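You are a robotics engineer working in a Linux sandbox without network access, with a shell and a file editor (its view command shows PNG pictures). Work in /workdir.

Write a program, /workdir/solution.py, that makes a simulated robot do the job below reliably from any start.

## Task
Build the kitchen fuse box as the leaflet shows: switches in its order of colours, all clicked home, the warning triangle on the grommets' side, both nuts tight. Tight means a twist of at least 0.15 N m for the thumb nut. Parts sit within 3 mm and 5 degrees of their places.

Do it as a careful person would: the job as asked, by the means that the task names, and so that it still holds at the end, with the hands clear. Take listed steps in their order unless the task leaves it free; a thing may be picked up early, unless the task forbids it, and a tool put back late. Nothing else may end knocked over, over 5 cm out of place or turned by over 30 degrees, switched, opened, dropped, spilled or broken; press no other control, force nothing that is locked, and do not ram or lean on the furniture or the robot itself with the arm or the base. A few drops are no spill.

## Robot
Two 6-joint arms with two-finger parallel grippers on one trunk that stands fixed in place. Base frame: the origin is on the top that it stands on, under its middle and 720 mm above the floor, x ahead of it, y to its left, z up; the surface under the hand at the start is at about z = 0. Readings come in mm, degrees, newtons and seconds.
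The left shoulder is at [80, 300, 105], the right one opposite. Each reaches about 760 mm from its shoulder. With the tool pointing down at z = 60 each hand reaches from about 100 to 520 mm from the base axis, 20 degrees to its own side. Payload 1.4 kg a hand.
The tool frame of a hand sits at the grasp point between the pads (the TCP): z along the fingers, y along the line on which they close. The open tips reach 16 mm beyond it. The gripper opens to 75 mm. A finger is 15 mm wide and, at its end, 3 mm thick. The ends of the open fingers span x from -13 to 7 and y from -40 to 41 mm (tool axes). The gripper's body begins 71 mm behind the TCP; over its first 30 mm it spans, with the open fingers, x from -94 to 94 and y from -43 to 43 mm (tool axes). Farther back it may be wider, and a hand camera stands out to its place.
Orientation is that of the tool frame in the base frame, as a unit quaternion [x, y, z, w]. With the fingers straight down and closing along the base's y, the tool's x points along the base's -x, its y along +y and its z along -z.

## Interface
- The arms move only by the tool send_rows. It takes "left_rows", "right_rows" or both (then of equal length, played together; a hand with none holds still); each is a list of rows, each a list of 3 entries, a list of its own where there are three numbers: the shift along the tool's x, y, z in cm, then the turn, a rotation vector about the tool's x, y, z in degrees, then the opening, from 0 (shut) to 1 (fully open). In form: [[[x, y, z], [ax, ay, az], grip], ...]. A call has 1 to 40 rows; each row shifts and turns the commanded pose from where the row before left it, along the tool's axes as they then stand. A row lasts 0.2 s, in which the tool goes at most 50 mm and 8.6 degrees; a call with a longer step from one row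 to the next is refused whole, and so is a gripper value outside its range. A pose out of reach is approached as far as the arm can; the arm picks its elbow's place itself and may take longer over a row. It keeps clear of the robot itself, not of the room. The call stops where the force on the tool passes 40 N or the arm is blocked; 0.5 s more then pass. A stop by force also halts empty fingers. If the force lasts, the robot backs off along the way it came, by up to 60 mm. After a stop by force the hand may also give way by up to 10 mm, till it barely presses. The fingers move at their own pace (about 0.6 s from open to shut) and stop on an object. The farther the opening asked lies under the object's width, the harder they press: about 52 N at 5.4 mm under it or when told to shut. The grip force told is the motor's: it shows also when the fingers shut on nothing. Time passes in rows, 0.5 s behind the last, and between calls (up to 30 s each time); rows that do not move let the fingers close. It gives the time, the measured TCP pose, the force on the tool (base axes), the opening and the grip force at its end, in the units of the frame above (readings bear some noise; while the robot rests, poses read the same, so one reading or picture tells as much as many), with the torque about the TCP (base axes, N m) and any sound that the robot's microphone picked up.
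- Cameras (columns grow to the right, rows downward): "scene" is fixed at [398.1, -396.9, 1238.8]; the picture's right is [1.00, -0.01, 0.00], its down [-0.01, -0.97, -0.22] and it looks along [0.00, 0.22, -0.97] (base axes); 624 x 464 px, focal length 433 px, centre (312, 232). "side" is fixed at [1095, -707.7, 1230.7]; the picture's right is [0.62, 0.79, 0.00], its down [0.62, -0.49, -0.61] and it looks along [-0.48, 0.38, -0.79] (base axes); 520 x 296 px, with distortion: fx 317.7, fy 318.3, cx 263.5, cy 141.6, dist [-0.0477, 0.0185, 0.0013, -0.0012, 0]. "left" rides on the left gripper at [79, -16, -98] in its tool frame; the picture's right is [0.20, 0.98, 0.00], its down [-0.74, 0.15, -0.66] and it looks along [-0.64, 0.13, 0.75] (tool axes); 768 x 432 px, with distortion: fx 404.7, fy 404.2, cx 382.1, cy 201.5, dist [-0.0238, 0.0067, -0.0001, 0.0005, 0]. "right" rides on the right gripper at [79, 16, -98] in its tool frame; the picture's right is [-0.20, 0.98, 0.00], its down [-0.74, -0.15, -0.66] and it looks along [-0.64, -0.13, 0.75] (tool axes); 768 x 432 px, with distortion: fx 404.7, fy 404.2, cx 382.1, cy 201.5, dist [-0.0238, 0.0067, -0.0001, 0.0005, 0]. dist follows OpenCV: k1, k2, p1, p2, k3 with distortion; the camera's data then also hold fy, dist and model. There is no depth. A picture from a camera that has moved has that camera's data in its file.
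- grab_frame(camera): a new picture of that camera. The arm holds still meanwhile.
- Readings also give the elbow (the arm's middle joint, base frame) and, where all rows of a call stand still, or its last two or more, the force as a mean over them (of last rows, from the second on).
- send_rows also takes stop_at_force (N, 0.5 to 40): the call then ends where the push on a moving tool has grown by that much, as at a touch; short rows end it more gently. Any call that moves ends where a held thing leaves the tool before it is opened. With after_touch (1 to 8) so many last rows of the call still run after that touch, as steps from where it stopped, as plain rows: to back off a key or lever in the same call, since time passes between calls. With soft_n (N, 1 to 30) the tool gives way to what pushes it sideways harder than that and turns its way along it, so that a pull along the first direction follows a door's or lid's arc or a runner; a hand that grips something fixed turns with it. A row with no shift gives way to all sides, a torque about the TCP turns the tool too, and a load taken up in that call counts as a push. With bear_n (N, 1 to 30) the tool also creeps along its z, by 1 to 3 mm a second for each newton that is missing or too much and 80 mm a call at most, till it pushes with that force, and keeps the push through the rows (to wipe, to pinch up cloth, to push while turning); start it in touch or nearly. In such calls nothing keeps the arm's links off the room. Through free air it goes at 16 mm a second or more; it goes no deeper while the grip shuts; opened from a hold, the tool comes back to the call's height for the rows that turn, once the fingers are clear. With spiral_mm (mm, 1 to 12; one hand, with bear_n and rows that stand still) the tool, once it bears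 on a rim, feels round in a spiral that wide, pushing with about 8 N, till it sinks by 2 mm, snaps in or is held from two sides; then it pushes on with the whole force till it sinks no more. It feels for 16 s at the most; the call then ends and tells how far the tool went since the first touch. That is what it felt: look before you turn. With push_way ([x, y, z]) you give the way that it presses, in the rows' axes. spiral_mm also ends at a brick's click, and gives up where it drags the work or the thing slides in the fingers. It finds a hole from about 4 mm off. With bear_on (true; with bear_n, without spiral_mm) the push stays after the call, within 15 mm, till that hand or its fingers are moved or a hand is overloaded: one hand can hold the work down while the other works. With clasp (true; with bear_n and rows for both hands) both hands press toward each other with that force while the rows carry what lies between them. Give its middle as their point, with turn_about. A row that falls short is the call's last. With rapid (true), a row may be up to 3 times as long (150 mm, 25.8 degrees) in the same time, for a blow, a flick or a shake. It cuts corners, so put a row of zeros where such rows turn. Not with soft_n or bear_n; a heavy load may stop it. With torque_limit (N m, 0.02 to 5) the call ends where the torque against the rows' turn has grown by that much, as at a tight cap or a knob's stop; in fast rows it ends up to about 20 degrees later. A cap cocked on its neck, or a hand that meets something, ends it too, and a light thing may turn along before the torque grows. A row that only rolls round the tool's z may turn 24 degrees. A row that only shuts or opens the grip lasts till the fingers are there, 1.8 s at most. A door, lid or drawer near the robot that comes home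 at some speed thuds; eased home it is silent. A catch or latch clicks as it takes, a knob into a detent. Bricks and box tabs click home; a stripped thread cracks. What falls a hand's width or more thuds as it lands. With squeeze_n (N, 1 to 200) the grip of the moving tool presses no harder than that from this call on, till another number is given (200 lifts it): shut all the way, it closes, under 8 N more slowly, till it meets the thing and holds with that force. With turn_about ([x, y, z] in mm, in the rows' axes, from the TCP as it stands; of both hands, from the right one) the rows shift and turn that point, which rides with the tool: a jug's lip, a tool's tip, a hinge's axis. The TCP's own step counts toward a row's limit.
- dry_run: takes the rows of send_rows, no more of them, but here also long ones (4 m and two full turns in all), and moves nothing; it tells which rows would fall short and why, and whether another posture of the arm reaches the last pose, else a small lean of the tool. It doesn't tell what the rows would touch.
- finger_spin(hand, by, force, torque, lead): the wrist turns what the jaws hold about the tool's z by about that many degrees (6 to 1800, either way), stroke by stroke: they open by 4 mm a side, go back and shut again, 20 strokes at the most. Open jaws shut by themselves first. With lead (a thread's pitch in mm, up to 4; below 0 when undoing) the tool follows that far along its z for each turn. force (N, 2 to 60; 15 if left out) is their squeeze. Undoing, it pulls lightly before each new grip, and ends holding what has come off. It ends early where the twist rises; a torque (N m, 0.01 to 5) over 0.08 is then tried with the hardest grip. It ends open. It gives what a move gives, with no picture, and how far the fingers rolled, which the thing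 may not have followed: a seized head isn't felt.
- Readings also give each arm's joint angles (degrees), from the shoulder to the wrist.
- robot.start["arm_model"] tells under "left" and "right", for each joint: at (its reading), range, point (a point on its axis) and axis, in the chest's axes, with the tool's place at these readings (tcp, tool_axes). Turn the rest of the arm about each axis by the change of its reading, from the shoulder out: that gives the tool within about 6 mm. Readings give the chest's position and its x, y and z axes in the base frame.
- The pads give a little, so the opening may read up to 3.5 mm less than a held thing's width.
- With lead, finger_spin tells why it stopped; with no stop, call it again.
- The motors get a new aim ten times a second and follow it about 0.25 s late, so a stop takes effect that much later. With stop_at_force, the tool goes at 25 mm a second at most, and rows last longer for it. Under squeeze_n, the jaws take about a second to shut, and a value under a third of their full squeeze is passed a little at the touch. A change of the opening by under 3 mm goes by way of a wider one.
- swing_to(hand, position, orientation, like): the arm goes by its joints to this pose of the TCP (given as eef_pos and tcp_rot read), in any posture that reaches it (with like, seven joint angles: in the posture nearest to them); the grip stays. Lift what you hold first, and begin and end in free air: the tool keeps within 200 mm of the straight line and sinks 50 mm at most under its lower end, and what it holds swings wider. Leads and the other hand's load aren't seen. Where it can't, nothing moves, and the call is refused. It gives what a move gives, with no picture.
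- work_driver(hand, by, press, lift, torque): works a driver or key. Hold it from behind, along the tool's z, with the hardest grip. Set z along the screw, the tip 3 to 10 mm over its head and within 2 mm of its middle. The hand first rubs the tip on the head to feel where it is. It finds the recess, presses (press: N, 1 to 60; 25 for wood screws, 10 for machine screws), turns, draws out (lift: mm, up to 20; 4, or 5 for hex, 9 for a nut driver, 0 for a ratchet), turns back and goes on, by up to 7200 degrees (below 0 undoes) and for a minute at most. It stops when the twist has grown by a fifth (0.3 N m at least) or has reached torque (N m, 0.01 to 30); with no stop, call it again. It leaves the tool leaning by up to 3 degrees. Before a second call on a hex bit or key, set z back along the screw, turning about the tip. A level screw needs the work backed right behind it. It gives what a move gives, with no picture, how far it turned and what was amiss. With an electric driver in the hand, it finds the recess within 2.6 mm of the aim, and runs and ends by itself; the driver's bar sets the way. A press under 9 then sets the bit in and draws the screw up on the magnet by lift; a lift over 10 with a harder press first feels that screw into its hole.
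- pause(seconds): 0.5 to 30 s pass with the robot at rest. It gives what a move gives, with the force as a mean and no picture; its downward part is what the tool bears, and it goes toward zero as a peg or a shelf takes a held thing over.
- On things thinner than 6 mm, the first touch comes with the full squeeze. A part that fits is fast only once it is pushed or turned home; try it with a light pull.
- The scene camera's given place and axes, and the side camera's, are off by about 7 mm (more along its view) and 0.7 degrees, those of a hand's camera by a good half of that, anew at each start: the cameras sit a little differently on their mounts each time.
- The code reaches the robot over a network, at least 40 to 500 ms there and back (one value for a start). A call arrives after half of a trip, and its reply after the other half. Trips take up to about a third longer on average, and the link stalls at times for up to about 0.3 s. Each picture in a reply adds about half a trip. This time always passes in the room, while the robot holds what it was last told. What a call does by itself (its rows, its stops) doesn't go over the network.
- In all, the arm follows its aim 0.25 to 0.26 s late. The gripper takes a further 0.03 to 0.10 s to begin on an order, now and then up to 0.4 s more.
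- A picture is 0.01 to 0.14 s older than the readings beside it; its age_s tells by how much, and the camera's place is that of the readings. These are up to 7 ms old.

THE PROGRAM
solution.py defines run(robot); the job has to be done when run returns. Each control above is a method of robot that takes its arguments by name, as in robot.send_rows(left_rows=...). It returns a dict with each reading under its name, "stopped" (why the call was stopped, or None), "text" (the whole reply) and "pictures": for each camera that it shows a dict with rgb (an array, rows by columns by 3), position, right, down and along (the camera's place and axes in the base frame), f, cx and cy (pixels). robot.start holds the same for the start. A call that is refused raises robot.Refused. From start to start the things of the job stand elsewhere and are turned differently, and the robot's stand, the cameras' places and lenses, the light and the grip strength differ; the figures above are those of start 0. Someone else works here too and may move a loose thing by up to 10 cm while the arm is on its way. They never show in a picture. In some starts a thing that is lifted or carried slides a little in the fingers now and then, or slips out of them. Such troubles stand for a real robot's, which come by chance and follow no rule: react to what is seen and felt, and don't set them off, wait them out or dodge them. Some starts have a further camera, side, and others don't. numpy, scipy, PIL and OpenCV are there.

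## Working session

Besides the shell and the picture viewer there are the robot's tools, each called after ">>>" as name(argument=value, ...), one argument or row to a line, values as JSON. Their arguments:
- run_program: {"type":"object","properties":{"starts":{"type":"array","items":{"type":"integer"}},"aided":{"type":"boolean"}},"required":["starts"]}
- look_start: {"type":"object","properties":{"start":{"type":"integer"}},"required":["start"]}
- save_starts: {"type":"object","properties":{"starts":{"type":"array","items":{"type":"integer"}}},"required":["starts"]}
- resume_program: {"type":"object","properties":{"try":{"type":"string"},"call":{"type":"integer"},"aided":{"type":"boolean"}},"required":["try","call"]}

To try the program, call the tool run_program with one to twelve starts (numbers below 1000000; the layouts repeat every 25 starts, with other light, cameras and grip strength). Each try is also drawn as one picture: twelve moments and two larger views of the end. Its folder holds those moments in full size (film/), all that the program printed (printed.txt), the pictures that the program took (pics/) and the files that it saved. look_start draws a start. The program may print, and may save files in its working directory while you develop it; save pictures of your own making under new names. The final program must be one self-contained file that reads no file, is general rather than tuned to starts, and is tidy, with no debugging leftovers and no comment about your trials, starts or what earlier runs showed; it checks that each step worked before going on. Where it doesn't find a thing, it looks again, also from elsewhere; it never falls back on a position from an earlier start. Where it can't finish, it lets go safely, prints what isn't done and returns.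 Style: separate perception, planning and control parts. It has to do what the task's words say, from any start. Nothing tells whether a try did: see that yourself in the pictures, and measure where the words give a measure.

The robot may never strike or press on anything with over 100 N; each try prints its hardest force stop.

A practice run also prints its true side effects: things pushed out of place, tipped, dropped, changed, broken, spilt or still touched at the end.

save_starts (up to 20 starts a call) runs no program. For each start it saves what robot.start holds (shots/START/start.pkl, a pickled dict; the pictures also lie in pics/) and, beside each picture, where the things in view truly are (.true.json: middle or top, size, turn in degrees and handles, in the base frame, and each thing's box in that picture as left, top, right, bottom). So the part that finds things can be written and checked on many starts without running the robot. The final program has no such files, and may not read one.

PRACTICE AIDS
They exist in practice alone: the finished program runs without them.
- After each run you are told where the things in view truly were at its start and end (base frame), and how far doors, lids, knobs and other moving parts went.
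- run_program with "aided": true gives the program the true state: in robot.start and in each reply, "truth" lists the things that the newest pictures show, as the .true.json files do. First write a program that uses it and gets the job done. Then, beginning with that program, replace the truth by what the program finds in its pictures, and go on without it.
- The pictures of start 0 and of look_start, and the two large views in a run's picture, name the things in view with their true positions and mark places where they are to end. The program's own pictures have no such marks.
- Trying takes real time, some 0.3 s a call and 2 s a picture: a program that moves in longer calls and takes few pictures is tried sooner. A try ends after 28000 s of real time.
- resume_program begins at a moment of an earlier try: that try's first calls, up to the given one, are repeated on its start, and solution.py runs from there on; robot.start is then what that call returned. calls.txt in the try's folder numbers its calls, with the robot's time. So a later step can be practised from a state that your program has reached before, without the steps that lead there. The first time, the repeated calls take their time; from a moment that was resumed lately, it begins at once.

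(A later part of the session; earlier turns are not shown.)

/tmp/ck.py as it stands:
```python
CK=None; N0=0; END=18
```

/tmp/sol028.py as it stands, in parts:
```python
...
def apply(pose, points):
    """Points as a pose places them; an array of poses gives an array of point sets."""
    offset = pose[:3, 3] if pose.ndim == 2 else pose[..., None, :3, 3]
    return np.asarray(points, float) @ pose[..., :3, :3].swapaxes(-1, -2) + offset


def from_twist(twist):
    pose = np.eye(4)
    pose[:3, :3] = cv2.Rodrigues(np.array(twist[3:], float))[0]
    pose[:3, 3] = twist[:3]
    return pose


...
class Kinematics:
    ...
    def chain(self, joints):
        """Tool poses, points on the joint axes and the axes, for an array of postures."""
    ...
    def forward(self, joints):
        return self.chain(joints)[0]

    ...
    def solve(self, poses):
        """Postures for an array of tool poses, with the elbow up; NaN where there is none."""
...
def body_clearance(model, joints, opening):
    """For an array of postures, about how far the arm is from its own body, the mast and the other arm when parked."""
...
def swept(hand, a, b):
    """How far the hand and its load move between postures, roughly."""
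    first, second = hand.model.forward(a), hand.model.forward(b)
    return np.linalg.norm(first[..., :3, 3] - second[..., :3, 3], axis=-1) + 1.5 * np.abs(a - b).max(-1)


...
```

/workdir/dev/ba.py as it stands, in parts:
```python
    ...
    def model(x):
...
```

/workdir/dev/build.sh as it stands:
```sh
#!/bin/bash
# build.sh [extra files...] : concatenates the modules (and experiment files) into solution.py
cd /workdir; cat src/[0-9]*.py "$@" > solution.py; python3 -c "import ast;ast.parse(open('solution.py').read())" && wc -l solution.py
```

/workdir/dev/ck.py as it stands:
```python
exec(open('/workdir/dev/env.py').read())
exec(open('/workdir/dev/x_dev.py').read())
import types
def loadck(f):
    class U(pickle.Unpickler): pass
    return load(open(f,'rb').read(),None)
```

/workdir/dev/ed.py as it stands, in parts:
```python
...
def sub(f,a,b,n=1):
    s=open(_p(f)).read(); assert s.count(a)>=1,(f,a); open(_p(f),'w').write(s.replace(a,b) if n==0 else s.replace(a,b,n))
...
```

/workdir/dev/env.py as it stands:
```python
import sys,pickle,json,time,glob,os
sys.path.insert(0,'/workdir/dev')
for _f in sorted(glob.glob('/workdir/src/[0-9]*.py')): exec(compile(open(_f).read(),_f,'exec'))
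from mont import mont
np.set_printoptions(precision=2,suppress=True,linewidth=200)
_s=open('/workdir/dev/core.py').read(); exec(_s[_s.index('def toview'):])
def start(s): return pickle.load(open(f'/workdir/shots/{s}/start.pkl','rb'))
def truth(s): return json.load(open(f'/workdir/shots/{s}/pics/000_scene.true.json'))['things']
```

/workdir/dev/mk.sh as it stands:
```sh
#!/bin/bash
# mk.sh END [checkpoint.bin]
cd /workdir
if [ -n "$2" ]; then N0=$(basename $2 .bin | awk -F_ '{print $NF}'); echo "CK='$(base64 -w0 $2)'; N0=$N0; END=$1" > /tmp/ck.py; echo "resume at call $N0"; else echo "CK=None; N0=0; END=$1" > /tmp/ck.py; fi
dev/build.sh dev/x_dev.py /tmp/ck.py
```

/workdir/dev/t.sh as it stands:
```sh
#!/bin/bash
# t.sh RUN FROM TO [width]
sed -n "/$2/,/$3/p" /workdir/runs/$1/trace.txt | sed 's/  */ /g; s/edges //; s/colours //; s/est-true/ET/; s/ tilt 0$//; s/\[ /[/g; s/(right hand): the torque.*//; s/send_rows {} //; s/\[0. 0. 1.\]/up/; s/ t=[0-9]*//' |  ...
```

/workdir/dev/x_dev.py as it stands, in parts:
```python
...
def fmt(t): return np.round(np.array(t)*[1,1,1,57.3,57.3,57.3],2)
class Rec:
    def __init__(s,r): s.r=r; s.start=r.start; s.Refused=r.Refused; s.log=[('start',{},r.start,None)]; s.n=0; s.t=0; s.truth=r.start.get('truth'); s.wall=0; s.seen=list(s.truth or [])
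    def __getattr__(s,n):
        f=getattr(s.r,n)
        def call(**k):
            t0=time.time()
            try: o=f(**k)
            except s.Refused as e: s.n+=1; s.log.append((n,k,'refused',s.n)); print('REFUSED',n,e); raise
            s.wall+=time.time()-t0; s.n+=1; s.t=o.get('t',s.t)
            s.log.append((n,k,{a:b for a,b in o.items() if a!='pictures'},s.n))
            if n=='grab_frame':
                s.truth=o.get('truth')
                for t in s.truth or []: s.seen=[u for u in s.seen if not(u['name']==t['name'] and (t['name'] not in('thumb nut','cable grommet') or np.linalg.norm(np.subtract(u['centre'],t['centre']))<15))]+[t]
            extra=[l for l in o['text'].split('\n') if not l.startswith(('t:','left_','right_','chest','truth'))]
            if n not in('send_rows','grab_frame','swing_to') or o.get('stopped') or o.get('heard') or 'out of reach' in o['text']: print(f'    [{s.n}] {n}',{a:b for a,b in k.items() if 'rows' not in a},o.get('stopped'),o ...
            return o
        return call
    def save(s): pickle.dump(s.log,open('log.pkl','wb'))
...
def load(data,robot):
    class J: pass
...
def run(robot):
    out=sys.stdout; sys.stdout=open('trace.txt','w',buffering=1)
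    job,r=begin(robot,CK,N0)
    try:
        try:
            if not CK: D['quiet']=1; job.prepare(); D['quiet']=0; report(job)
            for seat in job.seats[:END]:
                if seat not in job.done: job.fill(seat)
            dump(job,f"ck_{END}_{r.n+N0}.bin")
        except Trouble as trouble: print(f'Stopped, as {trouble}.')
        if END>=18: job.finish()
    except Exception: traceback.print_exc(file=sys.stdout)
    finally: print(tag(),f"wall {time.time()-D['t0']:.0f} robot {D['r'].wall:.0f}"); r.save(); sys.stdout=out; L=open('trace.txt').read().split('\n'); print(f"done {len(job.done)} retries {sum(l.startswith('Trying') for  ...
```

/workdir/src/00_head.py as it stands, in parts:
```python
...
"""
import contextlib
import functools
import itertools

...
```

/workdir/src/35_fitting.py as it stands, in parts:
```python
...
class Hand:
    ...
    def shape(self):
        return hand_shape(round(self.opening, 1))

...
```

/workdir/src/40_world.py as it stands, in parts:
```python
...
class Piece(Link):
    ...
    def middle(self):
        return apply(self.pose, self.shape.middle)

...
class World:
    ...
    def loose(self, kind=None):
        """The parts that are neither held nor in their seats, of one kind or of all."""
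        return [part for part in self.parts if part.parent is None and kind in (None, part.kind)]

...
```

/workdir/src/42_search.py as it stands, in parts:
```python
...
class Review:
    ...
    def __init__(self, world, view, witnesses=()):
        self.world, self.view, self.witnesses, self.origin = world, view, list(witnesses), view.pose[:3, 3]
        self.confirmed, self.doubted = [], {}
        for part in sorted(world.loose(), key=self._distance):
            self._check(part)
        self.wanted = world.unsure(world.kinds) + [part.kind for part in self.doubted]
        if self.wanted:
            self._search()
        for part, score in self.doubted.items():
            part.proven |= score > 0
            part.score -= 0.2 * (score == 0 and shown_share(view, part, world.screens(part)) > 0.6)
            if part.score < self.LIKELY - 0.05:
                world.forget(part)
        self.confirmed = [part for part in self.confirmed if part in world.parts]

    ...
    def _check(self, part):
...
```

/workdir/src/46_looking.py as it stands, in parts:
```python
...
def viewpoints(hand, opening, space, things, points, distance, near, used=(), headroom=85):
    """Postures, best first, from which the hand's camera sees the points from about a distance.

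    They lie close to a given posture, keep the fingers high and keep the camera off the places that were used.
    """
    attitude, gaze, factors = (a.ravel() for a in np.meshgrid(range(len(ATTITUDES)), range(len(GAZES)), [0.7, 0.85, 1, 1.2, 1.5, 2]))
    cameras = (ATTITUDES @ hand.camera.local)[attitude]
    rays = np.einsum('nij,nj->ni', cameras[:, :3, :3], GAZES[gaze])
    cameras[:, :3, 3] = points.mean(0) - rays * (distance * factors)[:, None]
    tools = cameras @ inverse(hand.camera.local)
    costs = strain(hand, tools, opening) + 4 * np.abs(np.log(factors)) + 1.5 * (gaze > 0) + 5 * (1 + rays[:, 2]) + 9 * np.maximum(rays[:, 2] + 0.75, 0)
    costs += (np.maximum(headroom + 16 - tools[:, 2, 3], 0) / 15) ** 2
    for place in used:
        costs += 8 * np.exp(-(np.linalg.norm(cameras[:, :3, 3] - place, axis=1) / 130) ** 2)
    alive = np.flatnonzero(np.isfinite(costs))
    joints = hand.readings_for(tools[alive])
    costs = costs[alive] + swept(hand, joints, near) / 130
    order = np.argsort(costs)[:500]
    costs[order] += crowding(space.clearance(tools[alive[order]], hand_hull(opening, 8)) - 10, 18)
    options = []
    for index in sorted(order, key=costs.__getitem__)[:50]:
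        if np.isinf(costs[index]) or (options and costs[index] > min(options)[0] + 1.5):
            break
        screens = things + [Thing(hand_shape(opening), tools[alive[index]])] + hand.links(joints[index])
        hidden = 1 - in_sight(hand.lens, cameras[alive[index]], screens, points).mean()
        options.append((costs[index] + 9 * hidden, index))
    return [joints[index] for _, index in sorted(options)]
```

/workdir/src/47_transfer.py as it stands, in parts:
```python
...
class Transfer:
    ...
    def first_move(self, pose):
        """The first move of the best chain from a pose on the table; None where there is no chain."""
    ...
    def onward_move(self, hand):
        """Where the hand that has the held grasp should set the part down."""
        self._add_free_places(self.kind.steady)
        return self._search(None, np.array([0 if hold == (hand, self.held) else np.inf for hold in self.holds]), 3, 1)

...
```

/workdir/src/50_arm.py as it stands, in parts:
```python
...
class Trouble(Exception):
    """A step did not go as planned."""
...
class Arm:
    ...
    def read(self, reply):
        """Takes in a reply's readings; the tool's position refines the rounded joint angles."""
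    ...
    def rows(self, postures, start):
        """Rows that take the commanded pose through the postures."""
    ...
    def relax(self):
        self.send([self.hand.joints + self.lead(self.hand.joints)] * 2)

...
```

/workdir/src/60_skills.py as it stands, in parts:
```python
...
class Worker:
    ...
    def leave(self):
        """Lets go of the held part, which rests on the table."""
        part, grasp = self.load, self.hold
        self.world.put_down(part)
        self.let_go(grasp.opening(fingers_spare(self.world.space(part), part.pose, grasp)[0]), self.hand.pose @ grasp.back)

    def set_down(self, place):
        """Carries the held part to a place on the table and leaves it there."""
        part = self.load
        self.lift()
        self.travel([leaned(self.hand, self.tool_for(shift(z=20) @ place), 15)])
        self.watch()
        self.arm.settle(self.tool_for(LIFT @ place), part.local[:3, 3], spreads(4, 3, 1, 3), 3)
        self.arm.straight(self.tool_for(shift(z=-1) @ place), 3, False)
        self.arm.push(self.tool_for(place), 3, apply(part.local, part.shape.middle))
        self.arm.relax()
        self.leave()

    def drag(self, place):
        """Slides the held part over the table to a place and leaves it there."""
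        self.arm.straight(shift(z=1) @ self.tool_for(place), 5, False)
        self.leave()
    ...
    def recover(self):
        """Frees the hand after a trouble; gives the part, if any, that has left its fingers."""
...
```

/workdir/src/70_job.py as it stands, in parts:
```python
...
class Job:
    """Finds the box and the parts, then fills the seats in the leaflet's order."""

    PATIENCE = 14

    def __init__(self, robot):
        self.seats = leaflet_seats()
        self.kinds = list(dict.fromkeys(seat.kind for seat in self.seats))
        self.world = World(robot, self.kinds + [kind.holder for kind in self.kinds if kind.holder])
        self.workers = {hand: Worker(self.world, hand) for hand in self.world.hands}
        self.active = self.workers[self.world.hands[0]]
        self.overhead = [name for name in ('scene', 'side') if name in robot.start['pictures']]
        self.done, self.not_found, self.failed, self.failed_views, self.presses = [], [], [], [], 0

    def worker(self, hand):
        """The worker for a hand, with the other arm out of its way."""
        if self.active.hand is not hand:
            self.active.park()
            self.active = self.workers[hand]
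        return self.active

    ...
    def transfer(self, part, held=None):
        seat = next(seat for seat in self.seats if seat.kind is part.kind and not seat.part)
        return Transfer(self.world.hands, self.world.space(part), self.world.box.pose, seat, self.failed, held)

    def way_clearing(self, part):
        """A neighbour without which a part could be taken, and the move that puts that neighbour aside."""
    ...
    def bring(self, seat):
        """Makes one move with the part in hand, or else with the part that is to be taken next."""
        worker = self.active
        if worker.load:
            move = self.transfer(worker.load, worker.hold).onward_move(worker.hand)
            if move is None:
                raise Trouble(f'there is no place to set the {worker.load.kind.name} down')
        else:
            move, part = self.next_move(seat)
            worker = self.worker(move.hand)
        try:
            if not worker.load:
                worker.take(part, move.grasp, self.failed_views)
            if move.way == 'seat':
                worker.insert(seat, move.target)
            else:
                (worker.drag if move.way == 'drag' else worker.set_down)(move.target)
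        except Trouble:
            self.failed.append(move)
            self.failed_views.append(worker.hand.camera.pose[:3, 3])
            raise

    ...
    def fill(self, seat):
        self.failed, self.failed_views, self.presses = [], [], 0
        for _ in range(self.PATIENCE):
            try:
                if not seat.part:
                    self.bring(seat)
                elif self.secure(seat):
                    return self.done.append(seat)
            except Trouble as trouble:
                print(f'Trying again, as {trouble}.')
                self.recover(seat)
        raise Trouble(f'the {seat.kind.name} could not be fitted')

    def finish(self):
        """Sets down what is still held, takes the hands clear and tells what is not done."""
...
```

```bash
cd /workdir; sed -n '730,800p' runs/029_start20/trace.txt | sed 's/  */ /g' | cut -c1-330 | head -48; cat > /tmp/a.py <<'E'
import pickle,numpy as np
L=pickle.load(open('runs/029_start20/log.pkl','rb'))
for m,a,o,n in L:
    if n and 1355<=n<=1372 and m!='grab_frame':
        print(n,m,a.get('hand') or [k for k in a],len(a.get('left_rows',a.get('right_rows',[]))), o if o=='refused' else (o['t'],o['left_joint angles'],o['left_eef_pos'],o['right_joint angles'][:2],o['stopped']))
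E
python /tmp/a.py
```

```text
 [1342 t=4355] target [275. 420. 15.]
 [1345 t=4367] target [-24. 231. 15.]
 [1348 t=4380] target [-50. -75. 15.]
 [1351 t=4388] target [297. -82. 15.]
 [1352 t=4388] target [ 491. -280. 15.]
 [1353 t=4388] target [ 499. -283. 15.]
 [1354 t=4388] target [ 253. -262. 15.]
 [1355 t=4388] target [ 231. -264. 15.]
 [1356 t=4388] target [ 245. -402. 15.]
 [1357 t=4388] target [ 333. -390. 15.]
 [1358 t=4388] target [ 412. -378. 15.]
 [1359 t=4388] target [568. -12. 15.]
 [1360 t=4388] target [568. -22. 15.]
 [1361 t=4388] target [331. 1. 15.]
 [1362 t=4388] target [206. -98. 15.]
 [1363 t=4388] target [290. -77. 15.]
 [1364 t=4388] target [266. -75. 15.]
 [1365 t=4388] target [ 203. -110. 15.]
 [1366 t=4388] surveyed, missing ['comb holder'] wall 8214 robot 3465
 [1366 t=4388] take green breaker [267. 405. 40.] left slant 11 width 45 at [ 2.19 -0. 74.29]
 [1367] send_rows {} None None ["left hand out of reach, approached as far as the arm can: row 3 (row 3: the arm would meet the robot's body; short by 6.0 mm and 1.0 degrees)", "left joints allow a turn about the tool's z of: [20.0, -150.0]", 'stops so far: 1, the hardest at 40 N']
Trying again, as the arm fell short.
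 [1368 t=4854] take green breaker [267. 405. 40.] left slant 11 width 17.4 at [-0. -2.19 51.29]
 [1369] send_rows {} None None ["left hand out of reach, approached as far as the arm can: row 2 (row 2: the arm would meet the robot's body; short by 15.0 mm and 3.0 degrees)", "left joints allow a turn about the tool's z of: [20.0, -150.0]", 'stops so far: 1, the hardest at 40 N']
Trying again, as the arm fell short.
 [1370 t=4869] take green breaker [267. 405. 40.] left slant 22 width 45 at [-1.81 0. 73.66]
 [1371] send_rows {} None None ["left hand out of reach, approached as far as the arm can: row 2 (row 2: the arm would meet the robot's body; short by 12.0 mm and 3.0 degrees)", "left joints allow a turn about the tool's z of: [20.0, 0.0]", 'stops so far: 1, the hardest at 40 N']
Trying again, as the arm fell short.
 [1372 t=4881] take green breaker [267. 405. 40.] left slant 33 width 45 at [ 3.76 0. 77.64]
 [1373] send_rows {} None None ["left hand out of reach, approached as far as the arm can: row 2 (row 2: the arm would meet the robot's body; short by 14.0 mm and 3.0 degrees)", "left joints allow a turn about the tool's z of: [20.0, 0.0]", 'stops so far: 1, the hardest at 40 N']
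Trying again, as the arm fell short.
 [1374 t=4899] take green breaker [267. 405. 40.] left slant 11 width 17.4 at [-0. 7.81 73.29]
 [1375] send_rows {} None None ["left hand out of reach, approached as far as the arm can: row 2 (row 2: the arm would meet the robot's body; short by 13.0 mm and 3.0 degrees)", "left joints allow a turn about the tool's z of: [20.0, 0.0]", 'stops so far: 1, the hardest at 40 N']
Trying again, as the arm fell short.
Stopped, as the green breaker could not be fitted.
 [1377] send_rows {} None None ["left hand out of reach, approached as far as the arm can: row 2 (row 2: the arm would meet the robot's body; short by 14.0 mm and 3.0 degrees)", "left joints allow a turn about the tool's z of: [20.0, 0.0]", 'stops so far: 1, the hardest at 40 N']
 [1379] send_rows {} None None ["left hand out of reach, approached as far as the arm can: row 2 (row 2: the arm would meet the robot's body; short by 13.0 mm and 3.0 degrees)", "left joints allow a turn about the tool's z of: [20.0, 0.0]", 'stops so far: 1, the hardest at 40 N']
 [1381] send_rows {} None None ["left hand out of reach, approached as far as the arm can: row 2 (row 2: the arm would meet the robot's body; short by 14.0 mm and 3.0 degrees)", "left joints allow a turn about the tool's z of: [20.0, -150.0]", 'stops so far: 1, the hardest at 40 N']
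 [1383] send_rows {} None None ["left hand out of reach, approached as far as the arm can: row 2 (row 2: the arm would meet the robot's body; short by 15.0 mm and 3.0 degrees)", "left joints allow a turn about the tool's z of: [20.0, 0.0]", 'stops so far: 1, the hardest at 40 N']
 [1385] send_rows {} None None ["left hand out of reach, approached as far as the arm can: row 2 (row 2: the arm would meet the robot's body; short by 15.0 mm and 3.0 degrees)", "left joints allow a turn about the tool's z of: [20.0, -150.0]", 'stops so far: 1, the hardest at 40 N']
Not done: green breaker, busbar comb, surge cartridge, fuse box cover, thumb nut, thumb nut, clear window.
[1386 t=4972] wall 8394 robot 3519
1367 send_rows ['left_rows'] 40 (4853.6, [146.5, 4.1, 0.0, 103.5, 79.3, 144.7, -96.0], [-83.5, 11.8, 217.4], [-55.0, -20.2], None)
1368 swing_to left 0 (4854.4, [146.4, 4.2, 0.0, 103.6, 79.3, 144.7, -95.8], [-82.9, 11.7, 216.5], [-55.0, -20.2], None)
1369 send_rows ['left_rows'] 40 (4868.2, [146.5, 4.1, 0.0, 103.7, 79.3, 144.8, -95.9], [-83.1, 12.0, 217.2], [-55.0, -20.2], None)
1370 swing_to left 0 (4869.0, [146.5, 4.2, 0.0, 103.7, 79.3, 144.8, -95.8], [-83.1, 11.8, 216.5], [-55.0, -20.2], None)
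1371 send_rows ['left_rows'] 40 (4879.9, [146.5, 4.0, 0.0, 103.7, 79.3, 144.8, -95.9], [-83.1, 12.1, 217.3], [-55.0, -20.2], None)
1372 swing_to left 0 (4880.8, [146.5, 4.1, 0.0, 103.7, 79.3, 144.8, -95.8], [-83.0, 12.2, 216.7], [-55.0, -20.2], None)
```

```bash
cd /workdir; export OMP_NUM_THREADS=1 OPENBLAS_NUM_THREADS=1; cat > /tmp/a.py <<'E'
exec(open('/workdir/dev/ck.py').read())
job=loadck(glob.glob('runs/029_start20/ck_11_*.bin')[0]); w=job.world; h=w.hands[0]
L=pickle.load(open('runs/029_start20/log.pkl','rb'))
for m,a,o,n in L:
    if n and 1343<=n<=1351 and m!='grab_frame': print(n,m,[k for k in a][:1],o['left_joint angles'],o['left_eef_pos'],o['stopped'])
    if n==1367: rows=a['left_rows']
    if n and n<1367 and m!='grab_frame': J=np.array(o['left_joint angles'])[h.model.USED]
print(J,body_clearance(h.model,J[None],5))
P=h.model.forward(J)
for r in rows[:16]:
    P=P@from_twist(np.r_[np.array(r[0])*10,np.radians(r[1])]); j=h.model.solve(P); print(P[:3,3].round(),j.round(1),body_clearance(h.model,j[None],5))
print(h.model.chain(J)[1].round())
E
python /tmp/a.py; sed -n 1,75p src/30_views.py | head -5; grep -n "class Hand" -A62 src/*.py | cut -d- -f3- | head -80
```

```text
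1343 send_rows ['left_rows'] [-38.9, -9.2, 0.0, 100.7, 68.3, 88.3, -95.7] [278.4, 526.1, 194.0] None
1344 swing_to ['hand'] [-38.8, -9.2, 0.0, 100.7, 68.3, 88.4, -95.7] [278.4, 526.1, 194.1] None
1346 send_rows ['left_rows'] [120.5, -49.1, 0.0, 129.0, 79.3, 84.9, -95.5] [12.9, 163.5, 154.0] None
1347 swing_to ['hand'] [120.8, -49.1, 0.0, 129.0, 79.5, 85.1, -95.4] [13.0, 164.0, 154.0] None
1349 send_rows ['left_rows'] [144.8, 11.1, 0.0, 100.7, 78.5, 142.1, -97.4] [-94.9, -2.4, 188.1] None
1350 swing_to ['hand'] [144.9, 11.1, 0.0, 100.7, 78.5, 142.1, -97.4] [-95.4, -2.2, 188.3] None
[144.9  11.1 100.7  78.5 142.1 -97.4] [49.26]
[-92.   1. 193.] [145.4  10.1 101.5  79.2 143.2 -96.9] [46.56]
[-86.   8. 206.] [146.2   6.9 103.   79.9 144.6 -95.9] [41.01]
[-75.  20. 226.] [147.4   1.7 105.4  80.8 146.8 -94.2] [33.24]
[-60.  35. 249.] [149.1  -5.  108.5  82.  149.5 -92.2] [26.72]
[-44.  49. 267.] [150.6 -11.4 111.4  83.1 152.1 -90.2] [26.52]
[-25.  64. 283.] [152.3 -18.  114.4  84.3 154.8 -88.2] [30.4]
[-12.  74. 292.] [153.4 -22.7 116.5  85.2 156.7 -86.7] [33.64]
[ -4.  79. 297.] [154.1 -25.3 117.7  85.7 157.8 -85.9] [37.04]
[ 11.  78. 287.] [150.6 -25.7 117.8  85.2 154.4 -82.9] [34.47]
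[ 19.  75. 287.] [147.9 -25.  116.7  84.5 153.7 -80. ] [32.22]
[ 26.  72. 288.] [145.2 -24.4 115.5  83.7 152.7 -77.3] [31.36]
[ 40.  73. 284.] [142.2 -24.3 115.5  83.9 151.8 -73.4] [37.32]
[ 53.  74. 281.] [138.7 -24.3 115.3  83.6 150.7 -70.4] [31.51]
[ 66.  77. 277.] [135.7 -24.1 115.3  83.7 149.7 -66.6] [30.13]
[ 79.  79. 273.] [132.3 -24.1 115.1  83.5 148.6 -63.5] [30.82]
[ 91.  83. 269.] [129.2 -24.  115.1  83.6 147.7 -59.8] [24.17]
[[  60.  300.   64.]
 [  44.  289.  105.]
 [   2.  259.  364.]
 [-202.  116.  329.]
 [-223.  101.  249.]
 [-172.  103.  234.]]

# ======================================================================================================
# Perception: pictures and the evidence in them
# ======================================================================================================

src/35_fitting.py:223:class Hand:
    """Where a tool truly is, given its arm's joint readings and what the pictures have taught."""

    SLACK = np.array([0.08, 0.08, 0.1, 0.15, 0.15, 0.15])

    def __init__(self, belief, start, side):
        self.belief, self.side = belief, side
        self.model = Kinematics(start, side)
        self.joints = self.model.home.copy()
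        self.opening = start[side + '_grip_width']
        self.offset = Numbers(belief, [1.5, 1.5, 2, 2.5, 2.5, 3])
        self.sag = Numbers(belief, [0.001, 0.03, 0.04, 0.08, 0.15, 0.001], [0, 0.045, 0.04, 0.26, 0.25, 0])
        self.play = Numbers(belief, [0.001, 0.1, 0.001, 0.08, 0.08, 0.001], [0, 0.1, 0, 0.17, 0.17, 0])
        self.slack = Numbers(belief, self.SLACK)
        # The readings are about right at the start, whatever the joints' offsets: the arm's frame is shifted to suit.
        self.base = Link(belief, np.eye(4), covariance(np.r_[4, 4, 5, np.radians([0.25, 1.0, 0.01])], shift(*self.model.base)))
        cancelling = np.vstack([-self.model.tool[:3, :3] @ self.model.jacobian(self.joints)[:3], np.zeros((3, 6))])
        belief.rewrite(self.base, [(self.base, np.eye(6)), (self.offset, cancelling)])
        self.link_shapes = [rod(*self.model.points[index:index + 2], 55).shape for index in (1, 2)]
        self.lens = View(start['pictures'][side])
        self.camera = Link(belief, inverse(self.model.tool) @ self.lens.pose, spreads(2.5, 3, 0.4, 0.4), self)

    def error(self, joints):
        """True angles less readings; for an array of postures, with the sag of the present one."""
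        weight = self.model.weight(joints if np.ndim(joints) == 1 else self.joints)
        return self.offset.value + self.slack.value + self.sag.value * weight + self.play.value * np.tanh(weight / 0.1)

    def pose_at(self, joints):
        return self.base.pose @ self.model.forward(joints + self.error(joints))

    @property
    def pose(self):
        return self.pose_at(self.joints)

    @property
    def shape(self):
        return hand_shape(round(self.opening, 1))

    def links(self, joints):
        """Rough shapes of the upper arm and the forearm in a posture."""
        points = apply(self.base.pose, self.model.chain(joints + self.error(joints))[1])
        return [Thing(shape, along(*points[index:index + 2])) for index, shape in enumerate(self.link_shapes, 1)]

    @property
    def body(self):
        """Rough shapes of the whole arm."""
        joint, camera, palm = self.model.chain(self.joints + self.error(self.joints))[1][3], self.camera.pose[:3, 3], apply(self.pose, [-44, 0, -110])
        wrist = [rod(apply(self.base.pose, joint), palm, 60), rod(palm, camera + 0.2 * (camera - palm), 28)]
        return self.links(self.joints) + wrist + [Thing(self.shape, self.pose)]

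    def terms(self):
        jacobian, weight = self.model.jacobian(self.joints + self.error(self.joints)), self.model.weight(self.joints)
        own = [(self.offset, jacobian), (self.slack, jacobian), (self.sag, jacobian * weight), (self.play, jacobian * np.tanh(weight / 0.1))]
        return own + carried(self.base.terms(), inverse(self.base.pose) @ self.pose)

    def readings_for(self, pose):
        """The joint readings at which the tool truly has a pose, or each of an array of poses."""
        joints = self.model.solve(inverse(self.base.pose) @ pose)
        return joints - self.error(joints - self.offset.value)

    def moved_to(self, joints):
        """Takes in new readings; the farther a joint has turned, the less its slack is known."""
        kept = np.exp(-np.abs(joints - self.joints) / 12)
```

```bash
cd /workdir; grep -h "^Trying" runs/029_*/trace.txt | cut -c1-90 | sed 's/row [0-9]*/row N/' | sort | uniq -c | sort -rn; grep -c "out of reach" runs/029_*/trace.txt; for s in 3 4 8; do grep -B4 -A2 "no free path" runs/029_start$s/trace.txt | sed 's/  */ /g' | cut -c1-150 | head -16; done
```

```text
     37 Trying again, as the nut does not get tight.
     19 Trying again, as stopped in row N (left hand): the held thing left the tool; the commande
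     13 Trying again, as there is no way to take the green earth bar.
     13 Trying again, as there is no place to set the clear window down.
      7 Trying again, as the thumb nut is not seen in the fingers.
      6 Trying again, as the green breaker is not seen where it was.
      6 Trying again, as stopped in row N (left hand): the held thing left the tool; the commanded
      5 Trying again, as there is no free path.
      5 Trying again, as the arm fell short.
      2 Trying again, as the yellow breaker is not to be found.
      2 Trying again, as the green earth bar is not seen where it was.
      2 Trying again, as the green breaker is not to be found.
      2 Trying again, as the fuse box cover is not seen in the fingers.
      2 Trying again, as the cable grommet is not seen in the fingers.
      2 Trying again, as the cable grommet does not go in.
      2 Trying again, as the blue neutral bar is not seen where it was.
      1 Trying again, as the thumb nut is not seen where it was.
      1 Trying again, as the thumb nut does not go in.
      1 Trying again, as the surge protector base has slid too far in the fingers.
      1 Trying again, as the green breaker does not go in.
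      1 Trying again, as the fuse box cover does not go in.
      1 Trying again, as the fingers missed the surge protector base.
      1 Trying again, as the fingers missed the green earth bar.
      1 Trying again, as the clear window does not go in.
      1 Trying again, as the cable grommet is not seen where it was.
      1 Trying again, as stopped in row N (right hand): the held thing left the tool; the command
      1 Trying again, as stopped in row N (right hand): the force on the tool passed its limit at 
      1 Trying again, as stopped in row N (right hand): the arm was blocked; the commanded pose is
runs/029_start0/trace.txt:1
runs/029_start10/trace.txt:0
runs/029_start11/trace.txt:0
runs/029_start12/trace.txt:1
runs/029_start19/trace.txt:1
runs/029_start2/trace.txt:1
runs/029_start20/trace.txt:28
runs/029_start3/trace.txt:0
runs/029_start4/trace.txt:0
runs/029_start5/trace.txt:0
runs/029_start6/trace.txt:0
runs/029_start8/trace.txt:0
 settled 0.99 [460 t=1313] off F [1.1, -0.1, 0.8] w 57.3 snap
 settled 0.86 [465 t=1324] off F [-1.8, -1.9, -1.8] w 57.3 snap
 [466 t=1325] width 44.4
 [466 t=1325] insert
Trying again, as there is no free path.
 [468 t=1328] set down at [190. 40. 0.] [0. 0. 1.]
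 [473 t=1359] fit yellow breaker edges 0.75 of 214, colours 0.91 [-0.83 -0.54 0.23 -0.35 0.36 0.34] est-true [-0.7 -4.7 0.8] yaw -0.2 tilt 1
 push 4 [370 t=1165] off [ 0.02 -0.08 0.53 0.04 -0. -0.33] F [1.3, -0.7, 3.9] w 35.6 
 [371] send_rows {} None snap ["left joints allow a turn about the tool's z of: [170.0, -70.0]", 'heard: snap']
 push 8 [371 t=1167] off [-0.48 0.33 -0.52 0.06 0.08 -0.26] F [1.7, -1.8, 7.7] w 35.6 snap
 [374 t=1172] SEATED red main switch True [ 0.04 0.32 0.06 0.07 -0.06 -0.28]
Trying again, as there is no free path.
 [378 t=1211] fit red main switch edges 0.51 of 423, colours 0.86 [-0.19 0.22 -0.32 -0.23 -0.04 0.24] est-true [-4. 2.6 -1.6] yaw 0.5 tilt 0
 [378 t=1211] MISS red main switch True True [-0.16 0.19 -0.21 -0.16 -0.1 -0.05]
 push 8 [296 t=805] off [-0.85 -0.63 0.49 -0.44 -0. 0.14] F [0.6, -1.0, 2.9] w 35.1 
 [297] send_rows {} None snap ["left joints allow a turn about the tool's z of: [130.0, -120.0]", 'heard: snap']
 push 12 [297 t=806] off [-0.13 -0.81 -1.13 -0.53 -0.11 0.13] F [-0.5, 0.5, 11.0] w 35.1 snap
 [300 t=811] SEATED red main switch True [ 0.47 0.44 0.23 -0.25 -0.02 -0.04]
Trying again, as there is no free path.
 [304 t=852] fit red main switch edges 0.57 of 371, colours 0.87 [ 0.08 0.26 -0.8 0.12 0.06 0.42] est-true [-6. 5.8 0.3] yaw 0.8 tilt 0
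 [304 t=852] MISS red main switch True True [ 0.05 0.2 -0.58 -0.13 0.04 0.38]
--
 settled 0.40 [455 t=1233] off F [1.3, 0.4, -0.1] w 57.5 snap
 settled 0.99 [457 t=1238] off F [-0.1, -0.5, -1.4] w 57.5 snap
 [458 t=1240] width 44.3
 [458 t=1240] insert
Trying again, as there is no free path.
 [460 t=1243] set down at [140. 120. 0.] [0. 0. 1.]
 [464 t=1265] fit yellow breaker edges 0.74 of 209, colours 0.91 [-0.12 -0.1 0.22 0.08 0.39 0.04] est-true [-4.5 4.5 -0.1] yaw 0.9 tilt 0
--
```

```bash
cd /workdir; cat > /tmp/e.py <<'E'
exec(open('/workdir/dev/ed.py').read())
# bounded time for a seat
sub('70_job.py',"    PATIENCE = 14\n","    PATIENCE = 14\n    SEAT_TIME = 1500\n")
sub('70_job.py',"""        self.failed, self.failed_views, self.presses = [], [], 0
        for _ in range(self.PATIENCE):
""","""        \"\"\"Fills a seat, with a limited number of moves and within a limited time.\"\"\"
        self.failed, self.failed_views, self.presses = [], [], 0
        deadline = self.active.arm.reply['t'] + self.SEAT_TIME
        for _ in range(self.PATIENCE):
""")
sub('70_job.py',"""                self.recover(seat)
        raise""","""                self.recover(seat)
                if self.active.arm.reply['t'] > deadline:
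                    break
        raise""")
# onward move fallback
sub('70_job.py',"""            move = self.transfer(worker.load, worker.hold).onward_move(worker.hand)
            if move is None:
""","""            moves = (self.transfer(worker.load, held).onward_move(worker.hand) for held in (worker.hold, copy.copy(worker.grasp)))
            move = next(filter(None, moves), None)
            if move is None:
""")
sub('00_head.py',"import contextlib\n","import contextlib\nimport copy\n")
# the holder is screwed down
sub('42_search.py',"""        for part in sorted(world.loose(), key=self._distance):
            self._check(part)
""","""        for part in sorted(world.loose(), key=self._distance):
            if part.kind.grasps or not part.sure:
                self._check(part)
""")
# contact height when setting down
sub('60_skills.py',"""        self.arm.relax()
        self.leave()

    def drag""","""        self.arm.relax()
        if apply(part.pose, part.shape.corners)[:, 2].min() > 6:
            raise Trouble(f'something lies under the {part.kind.name}')
        self.leave()

    def drag""")
# no views from behind the robot
sub('46_looking.py',"""    costs = costs[alive] + swept(hand, joints, near) / 130
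""","""    costs = costs[alive] + swept(hand, joints, near) / 130 + np.where(np.abs(joints[:, 0]) > 105, np.inf, 0)
""")
sub('46_looking.py',"They lie close to a given posture, keep the fingers high and keep the camera off the places that were used.","They lie close to a given posture and not behind the robot, keep the fingers high and the camera off the places used.")
# dev cap
sub('dev/x_dev.py',"            t0=time.time()\n","            t0=time.time()\n            if t0-D['t0']>CAP: raise Abort()\n")
sub('dev/x_dev.py',"class Rec:","CAP=5400\nclass Abort(Exception): pass\nclass Rec:")
sub('dev/x_dev.py',"    except Exception: traceback","    except Abort: print('ABORTED by the cap')\n    except Exception: traceback")
E
python /tmp/e.py; cat src/00_head.py; export OMP_NUM_THREADS=1 OPENBLAS_NUM_THREADS=1; cat > /tmp/a.py <<'E'
exec(open('/workdir/dev/ck.py').read())
for s in sys.argv[1:]:
    out=[]
    for k in range(18):
        f=glob.glob(f'runs/029_start{s}/ck_{k}_*.bin')
        if not f: continue
        job=loadck(f[0]); seat=job.seats[k]; parts=job.world.loose(seat.kind)
        if not parts: continue
        t0=time.time(); ms=[job.transfer(p).first_move(p.pose) for p in parts]
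        out.append(f"{k}:"+'/'.join(f'{m.way[0]}{m.cost:.0f}' if m else 'NONE' for m in ms))
    print(s,*out,flush=True)
E
(time python /tmp/a.py 3 11 12) & (python /tmp/a.py 20 6 19); wait
```

```text
"""Builds the kitchen fuse box of the leaflet with a two-armed robot.

Lengths are in mm and angles in degrees unless told otherwise. Poses are 4 x 4 matrices, twists are
(shift in mm, rotation vector in radians).
"""
import contextlib
import copy
import functools
import itertools

import cv2
import numpy as np
from scipy.sparse.csgraph import dijkstra
from scipy.spatial.transform import Rotation

3 0:s2 1:s6 2:s2/s0 3:s2 4:s1 5:s1 6:NONE 7:s1 8:s0 9:s2 10:s0 11:s1 12:s3 13:s2 14:s3 15:s2/s2
20 0:s1 1:s4 2:s0/s1 3:s1 4:NONE 5:p14 6:s0 7:s1 8:s0 9:p8 10:s0 11:p8
6 0:s2 1:s1 2:s2/s0 3:s1 4:s0 5:p9 6:s1 7:s1 8:s1 9:s5 10:s1 11:s1 12:s4 13:s2 14:s1 15:s4/s4
11 0:s1 1:s1 2:p9/s1 3:s3 4:p14 5:p9 6:s0 7:s2 8:s0 9:s0 10:s0 11:s2 12:s4 13:s2 14:p9 15:s4/p8
19 0:s1 1:s1 2:s0 4:s0 5:p10 6:s3 7:s0 8:s0 9:s1 10:s0 11:s2 12:p12 13:p11 14:d12 15:s1
12 0:NONE 1:s1 2:s0/s1 3:s1 4:s0 5:p9 6:p8 7:s0 8:s1 9:s2 10:s0 11:p8 12:p11 13:p10 14:p8 15:s9/s8
real	1m56.688s
user	1m51.283s
sys	0m1.761s
```

```bash
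cd /workdir; dev/t.sh 029_start3 "=== seat 6" "=== seat 7" | grep -E "take|set down|==="; dev/t.sh 029_start12 "=== seat 0" "=== seat 1 " | grep -E "take|set down|===|Trying"; export OMP_NUM_THREADS=1 OPENBLAS_NUM_THREADS=1; cat > /tmp/a.py <<'E'
exec(open('/workdir/dev/ck.py').read())
for s,k in ((3,6),(12,0),(20,4)):
    job=loadck(glob.glob(f'runs/029_start{s}/ck_{k}_*.bin')[0]); seat=job.seats[k]; p=job.world.loose(seat.kind)[0]
    t0=time.time(); m,q=job.way_clearing(p); print(s,p.middle.round(),q.kind.name,m.way,m.cost,time.time()-t0)
E
python /tmp/a.py
```

```text
[320] === seat 6 black leakage switch wall 1821 robot 704
 [320] take green breaker [482. 548. 40.] left slant 22 width 45 at [4.31 -0. 73.66]
 [331] set down at [140. 480. 0.] up
 [341] take black leakage switch [565. 653. 40.] left slant 45 width 35.4 at [0. 18.13 70.13]
 [355] set down at [190. 0. 0.] up
 [367] take black leakage switch [189. -0. 40.] left slant 0 width 45 at [-0. 0. 74.5]
[401] === seat 7 purple breaker wall 2223 robot 891
[156] === seat 0 blue neutral bar wall 1273 robot 359
 [156] take yellow breaker [386. 440. 40.] left slant 22 width 45 at [4.31 -0. 73.66]
 [166] set down at [290. -160. 0.] up
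 [178] take blue neutral bar [337. 521. 11.] left slant 22 width 60 at [-0. -4.31 20.66]
 [186] set down at [290. 480. 0.] up
 [196] take blue neutral bar [292. 480. 11.] left slant 0 width 14 at [-20. 0. 23.5]
[220] === seat 1 green earth bar wall 1575 robot 503
3 [565. 652.  40.] green breaker place 8.067646833705812 13.094822883605957
12 [337. 521.  11.] yellow breaker place 8.113306605879444 8.67359471321106
20 [605. 589.  40.] black leakage switch place 7.660671821972642 8.686524868011475
```

```bash
cd /workdir; dev/mk.sh 18
```

```text
3055 solution.py
```

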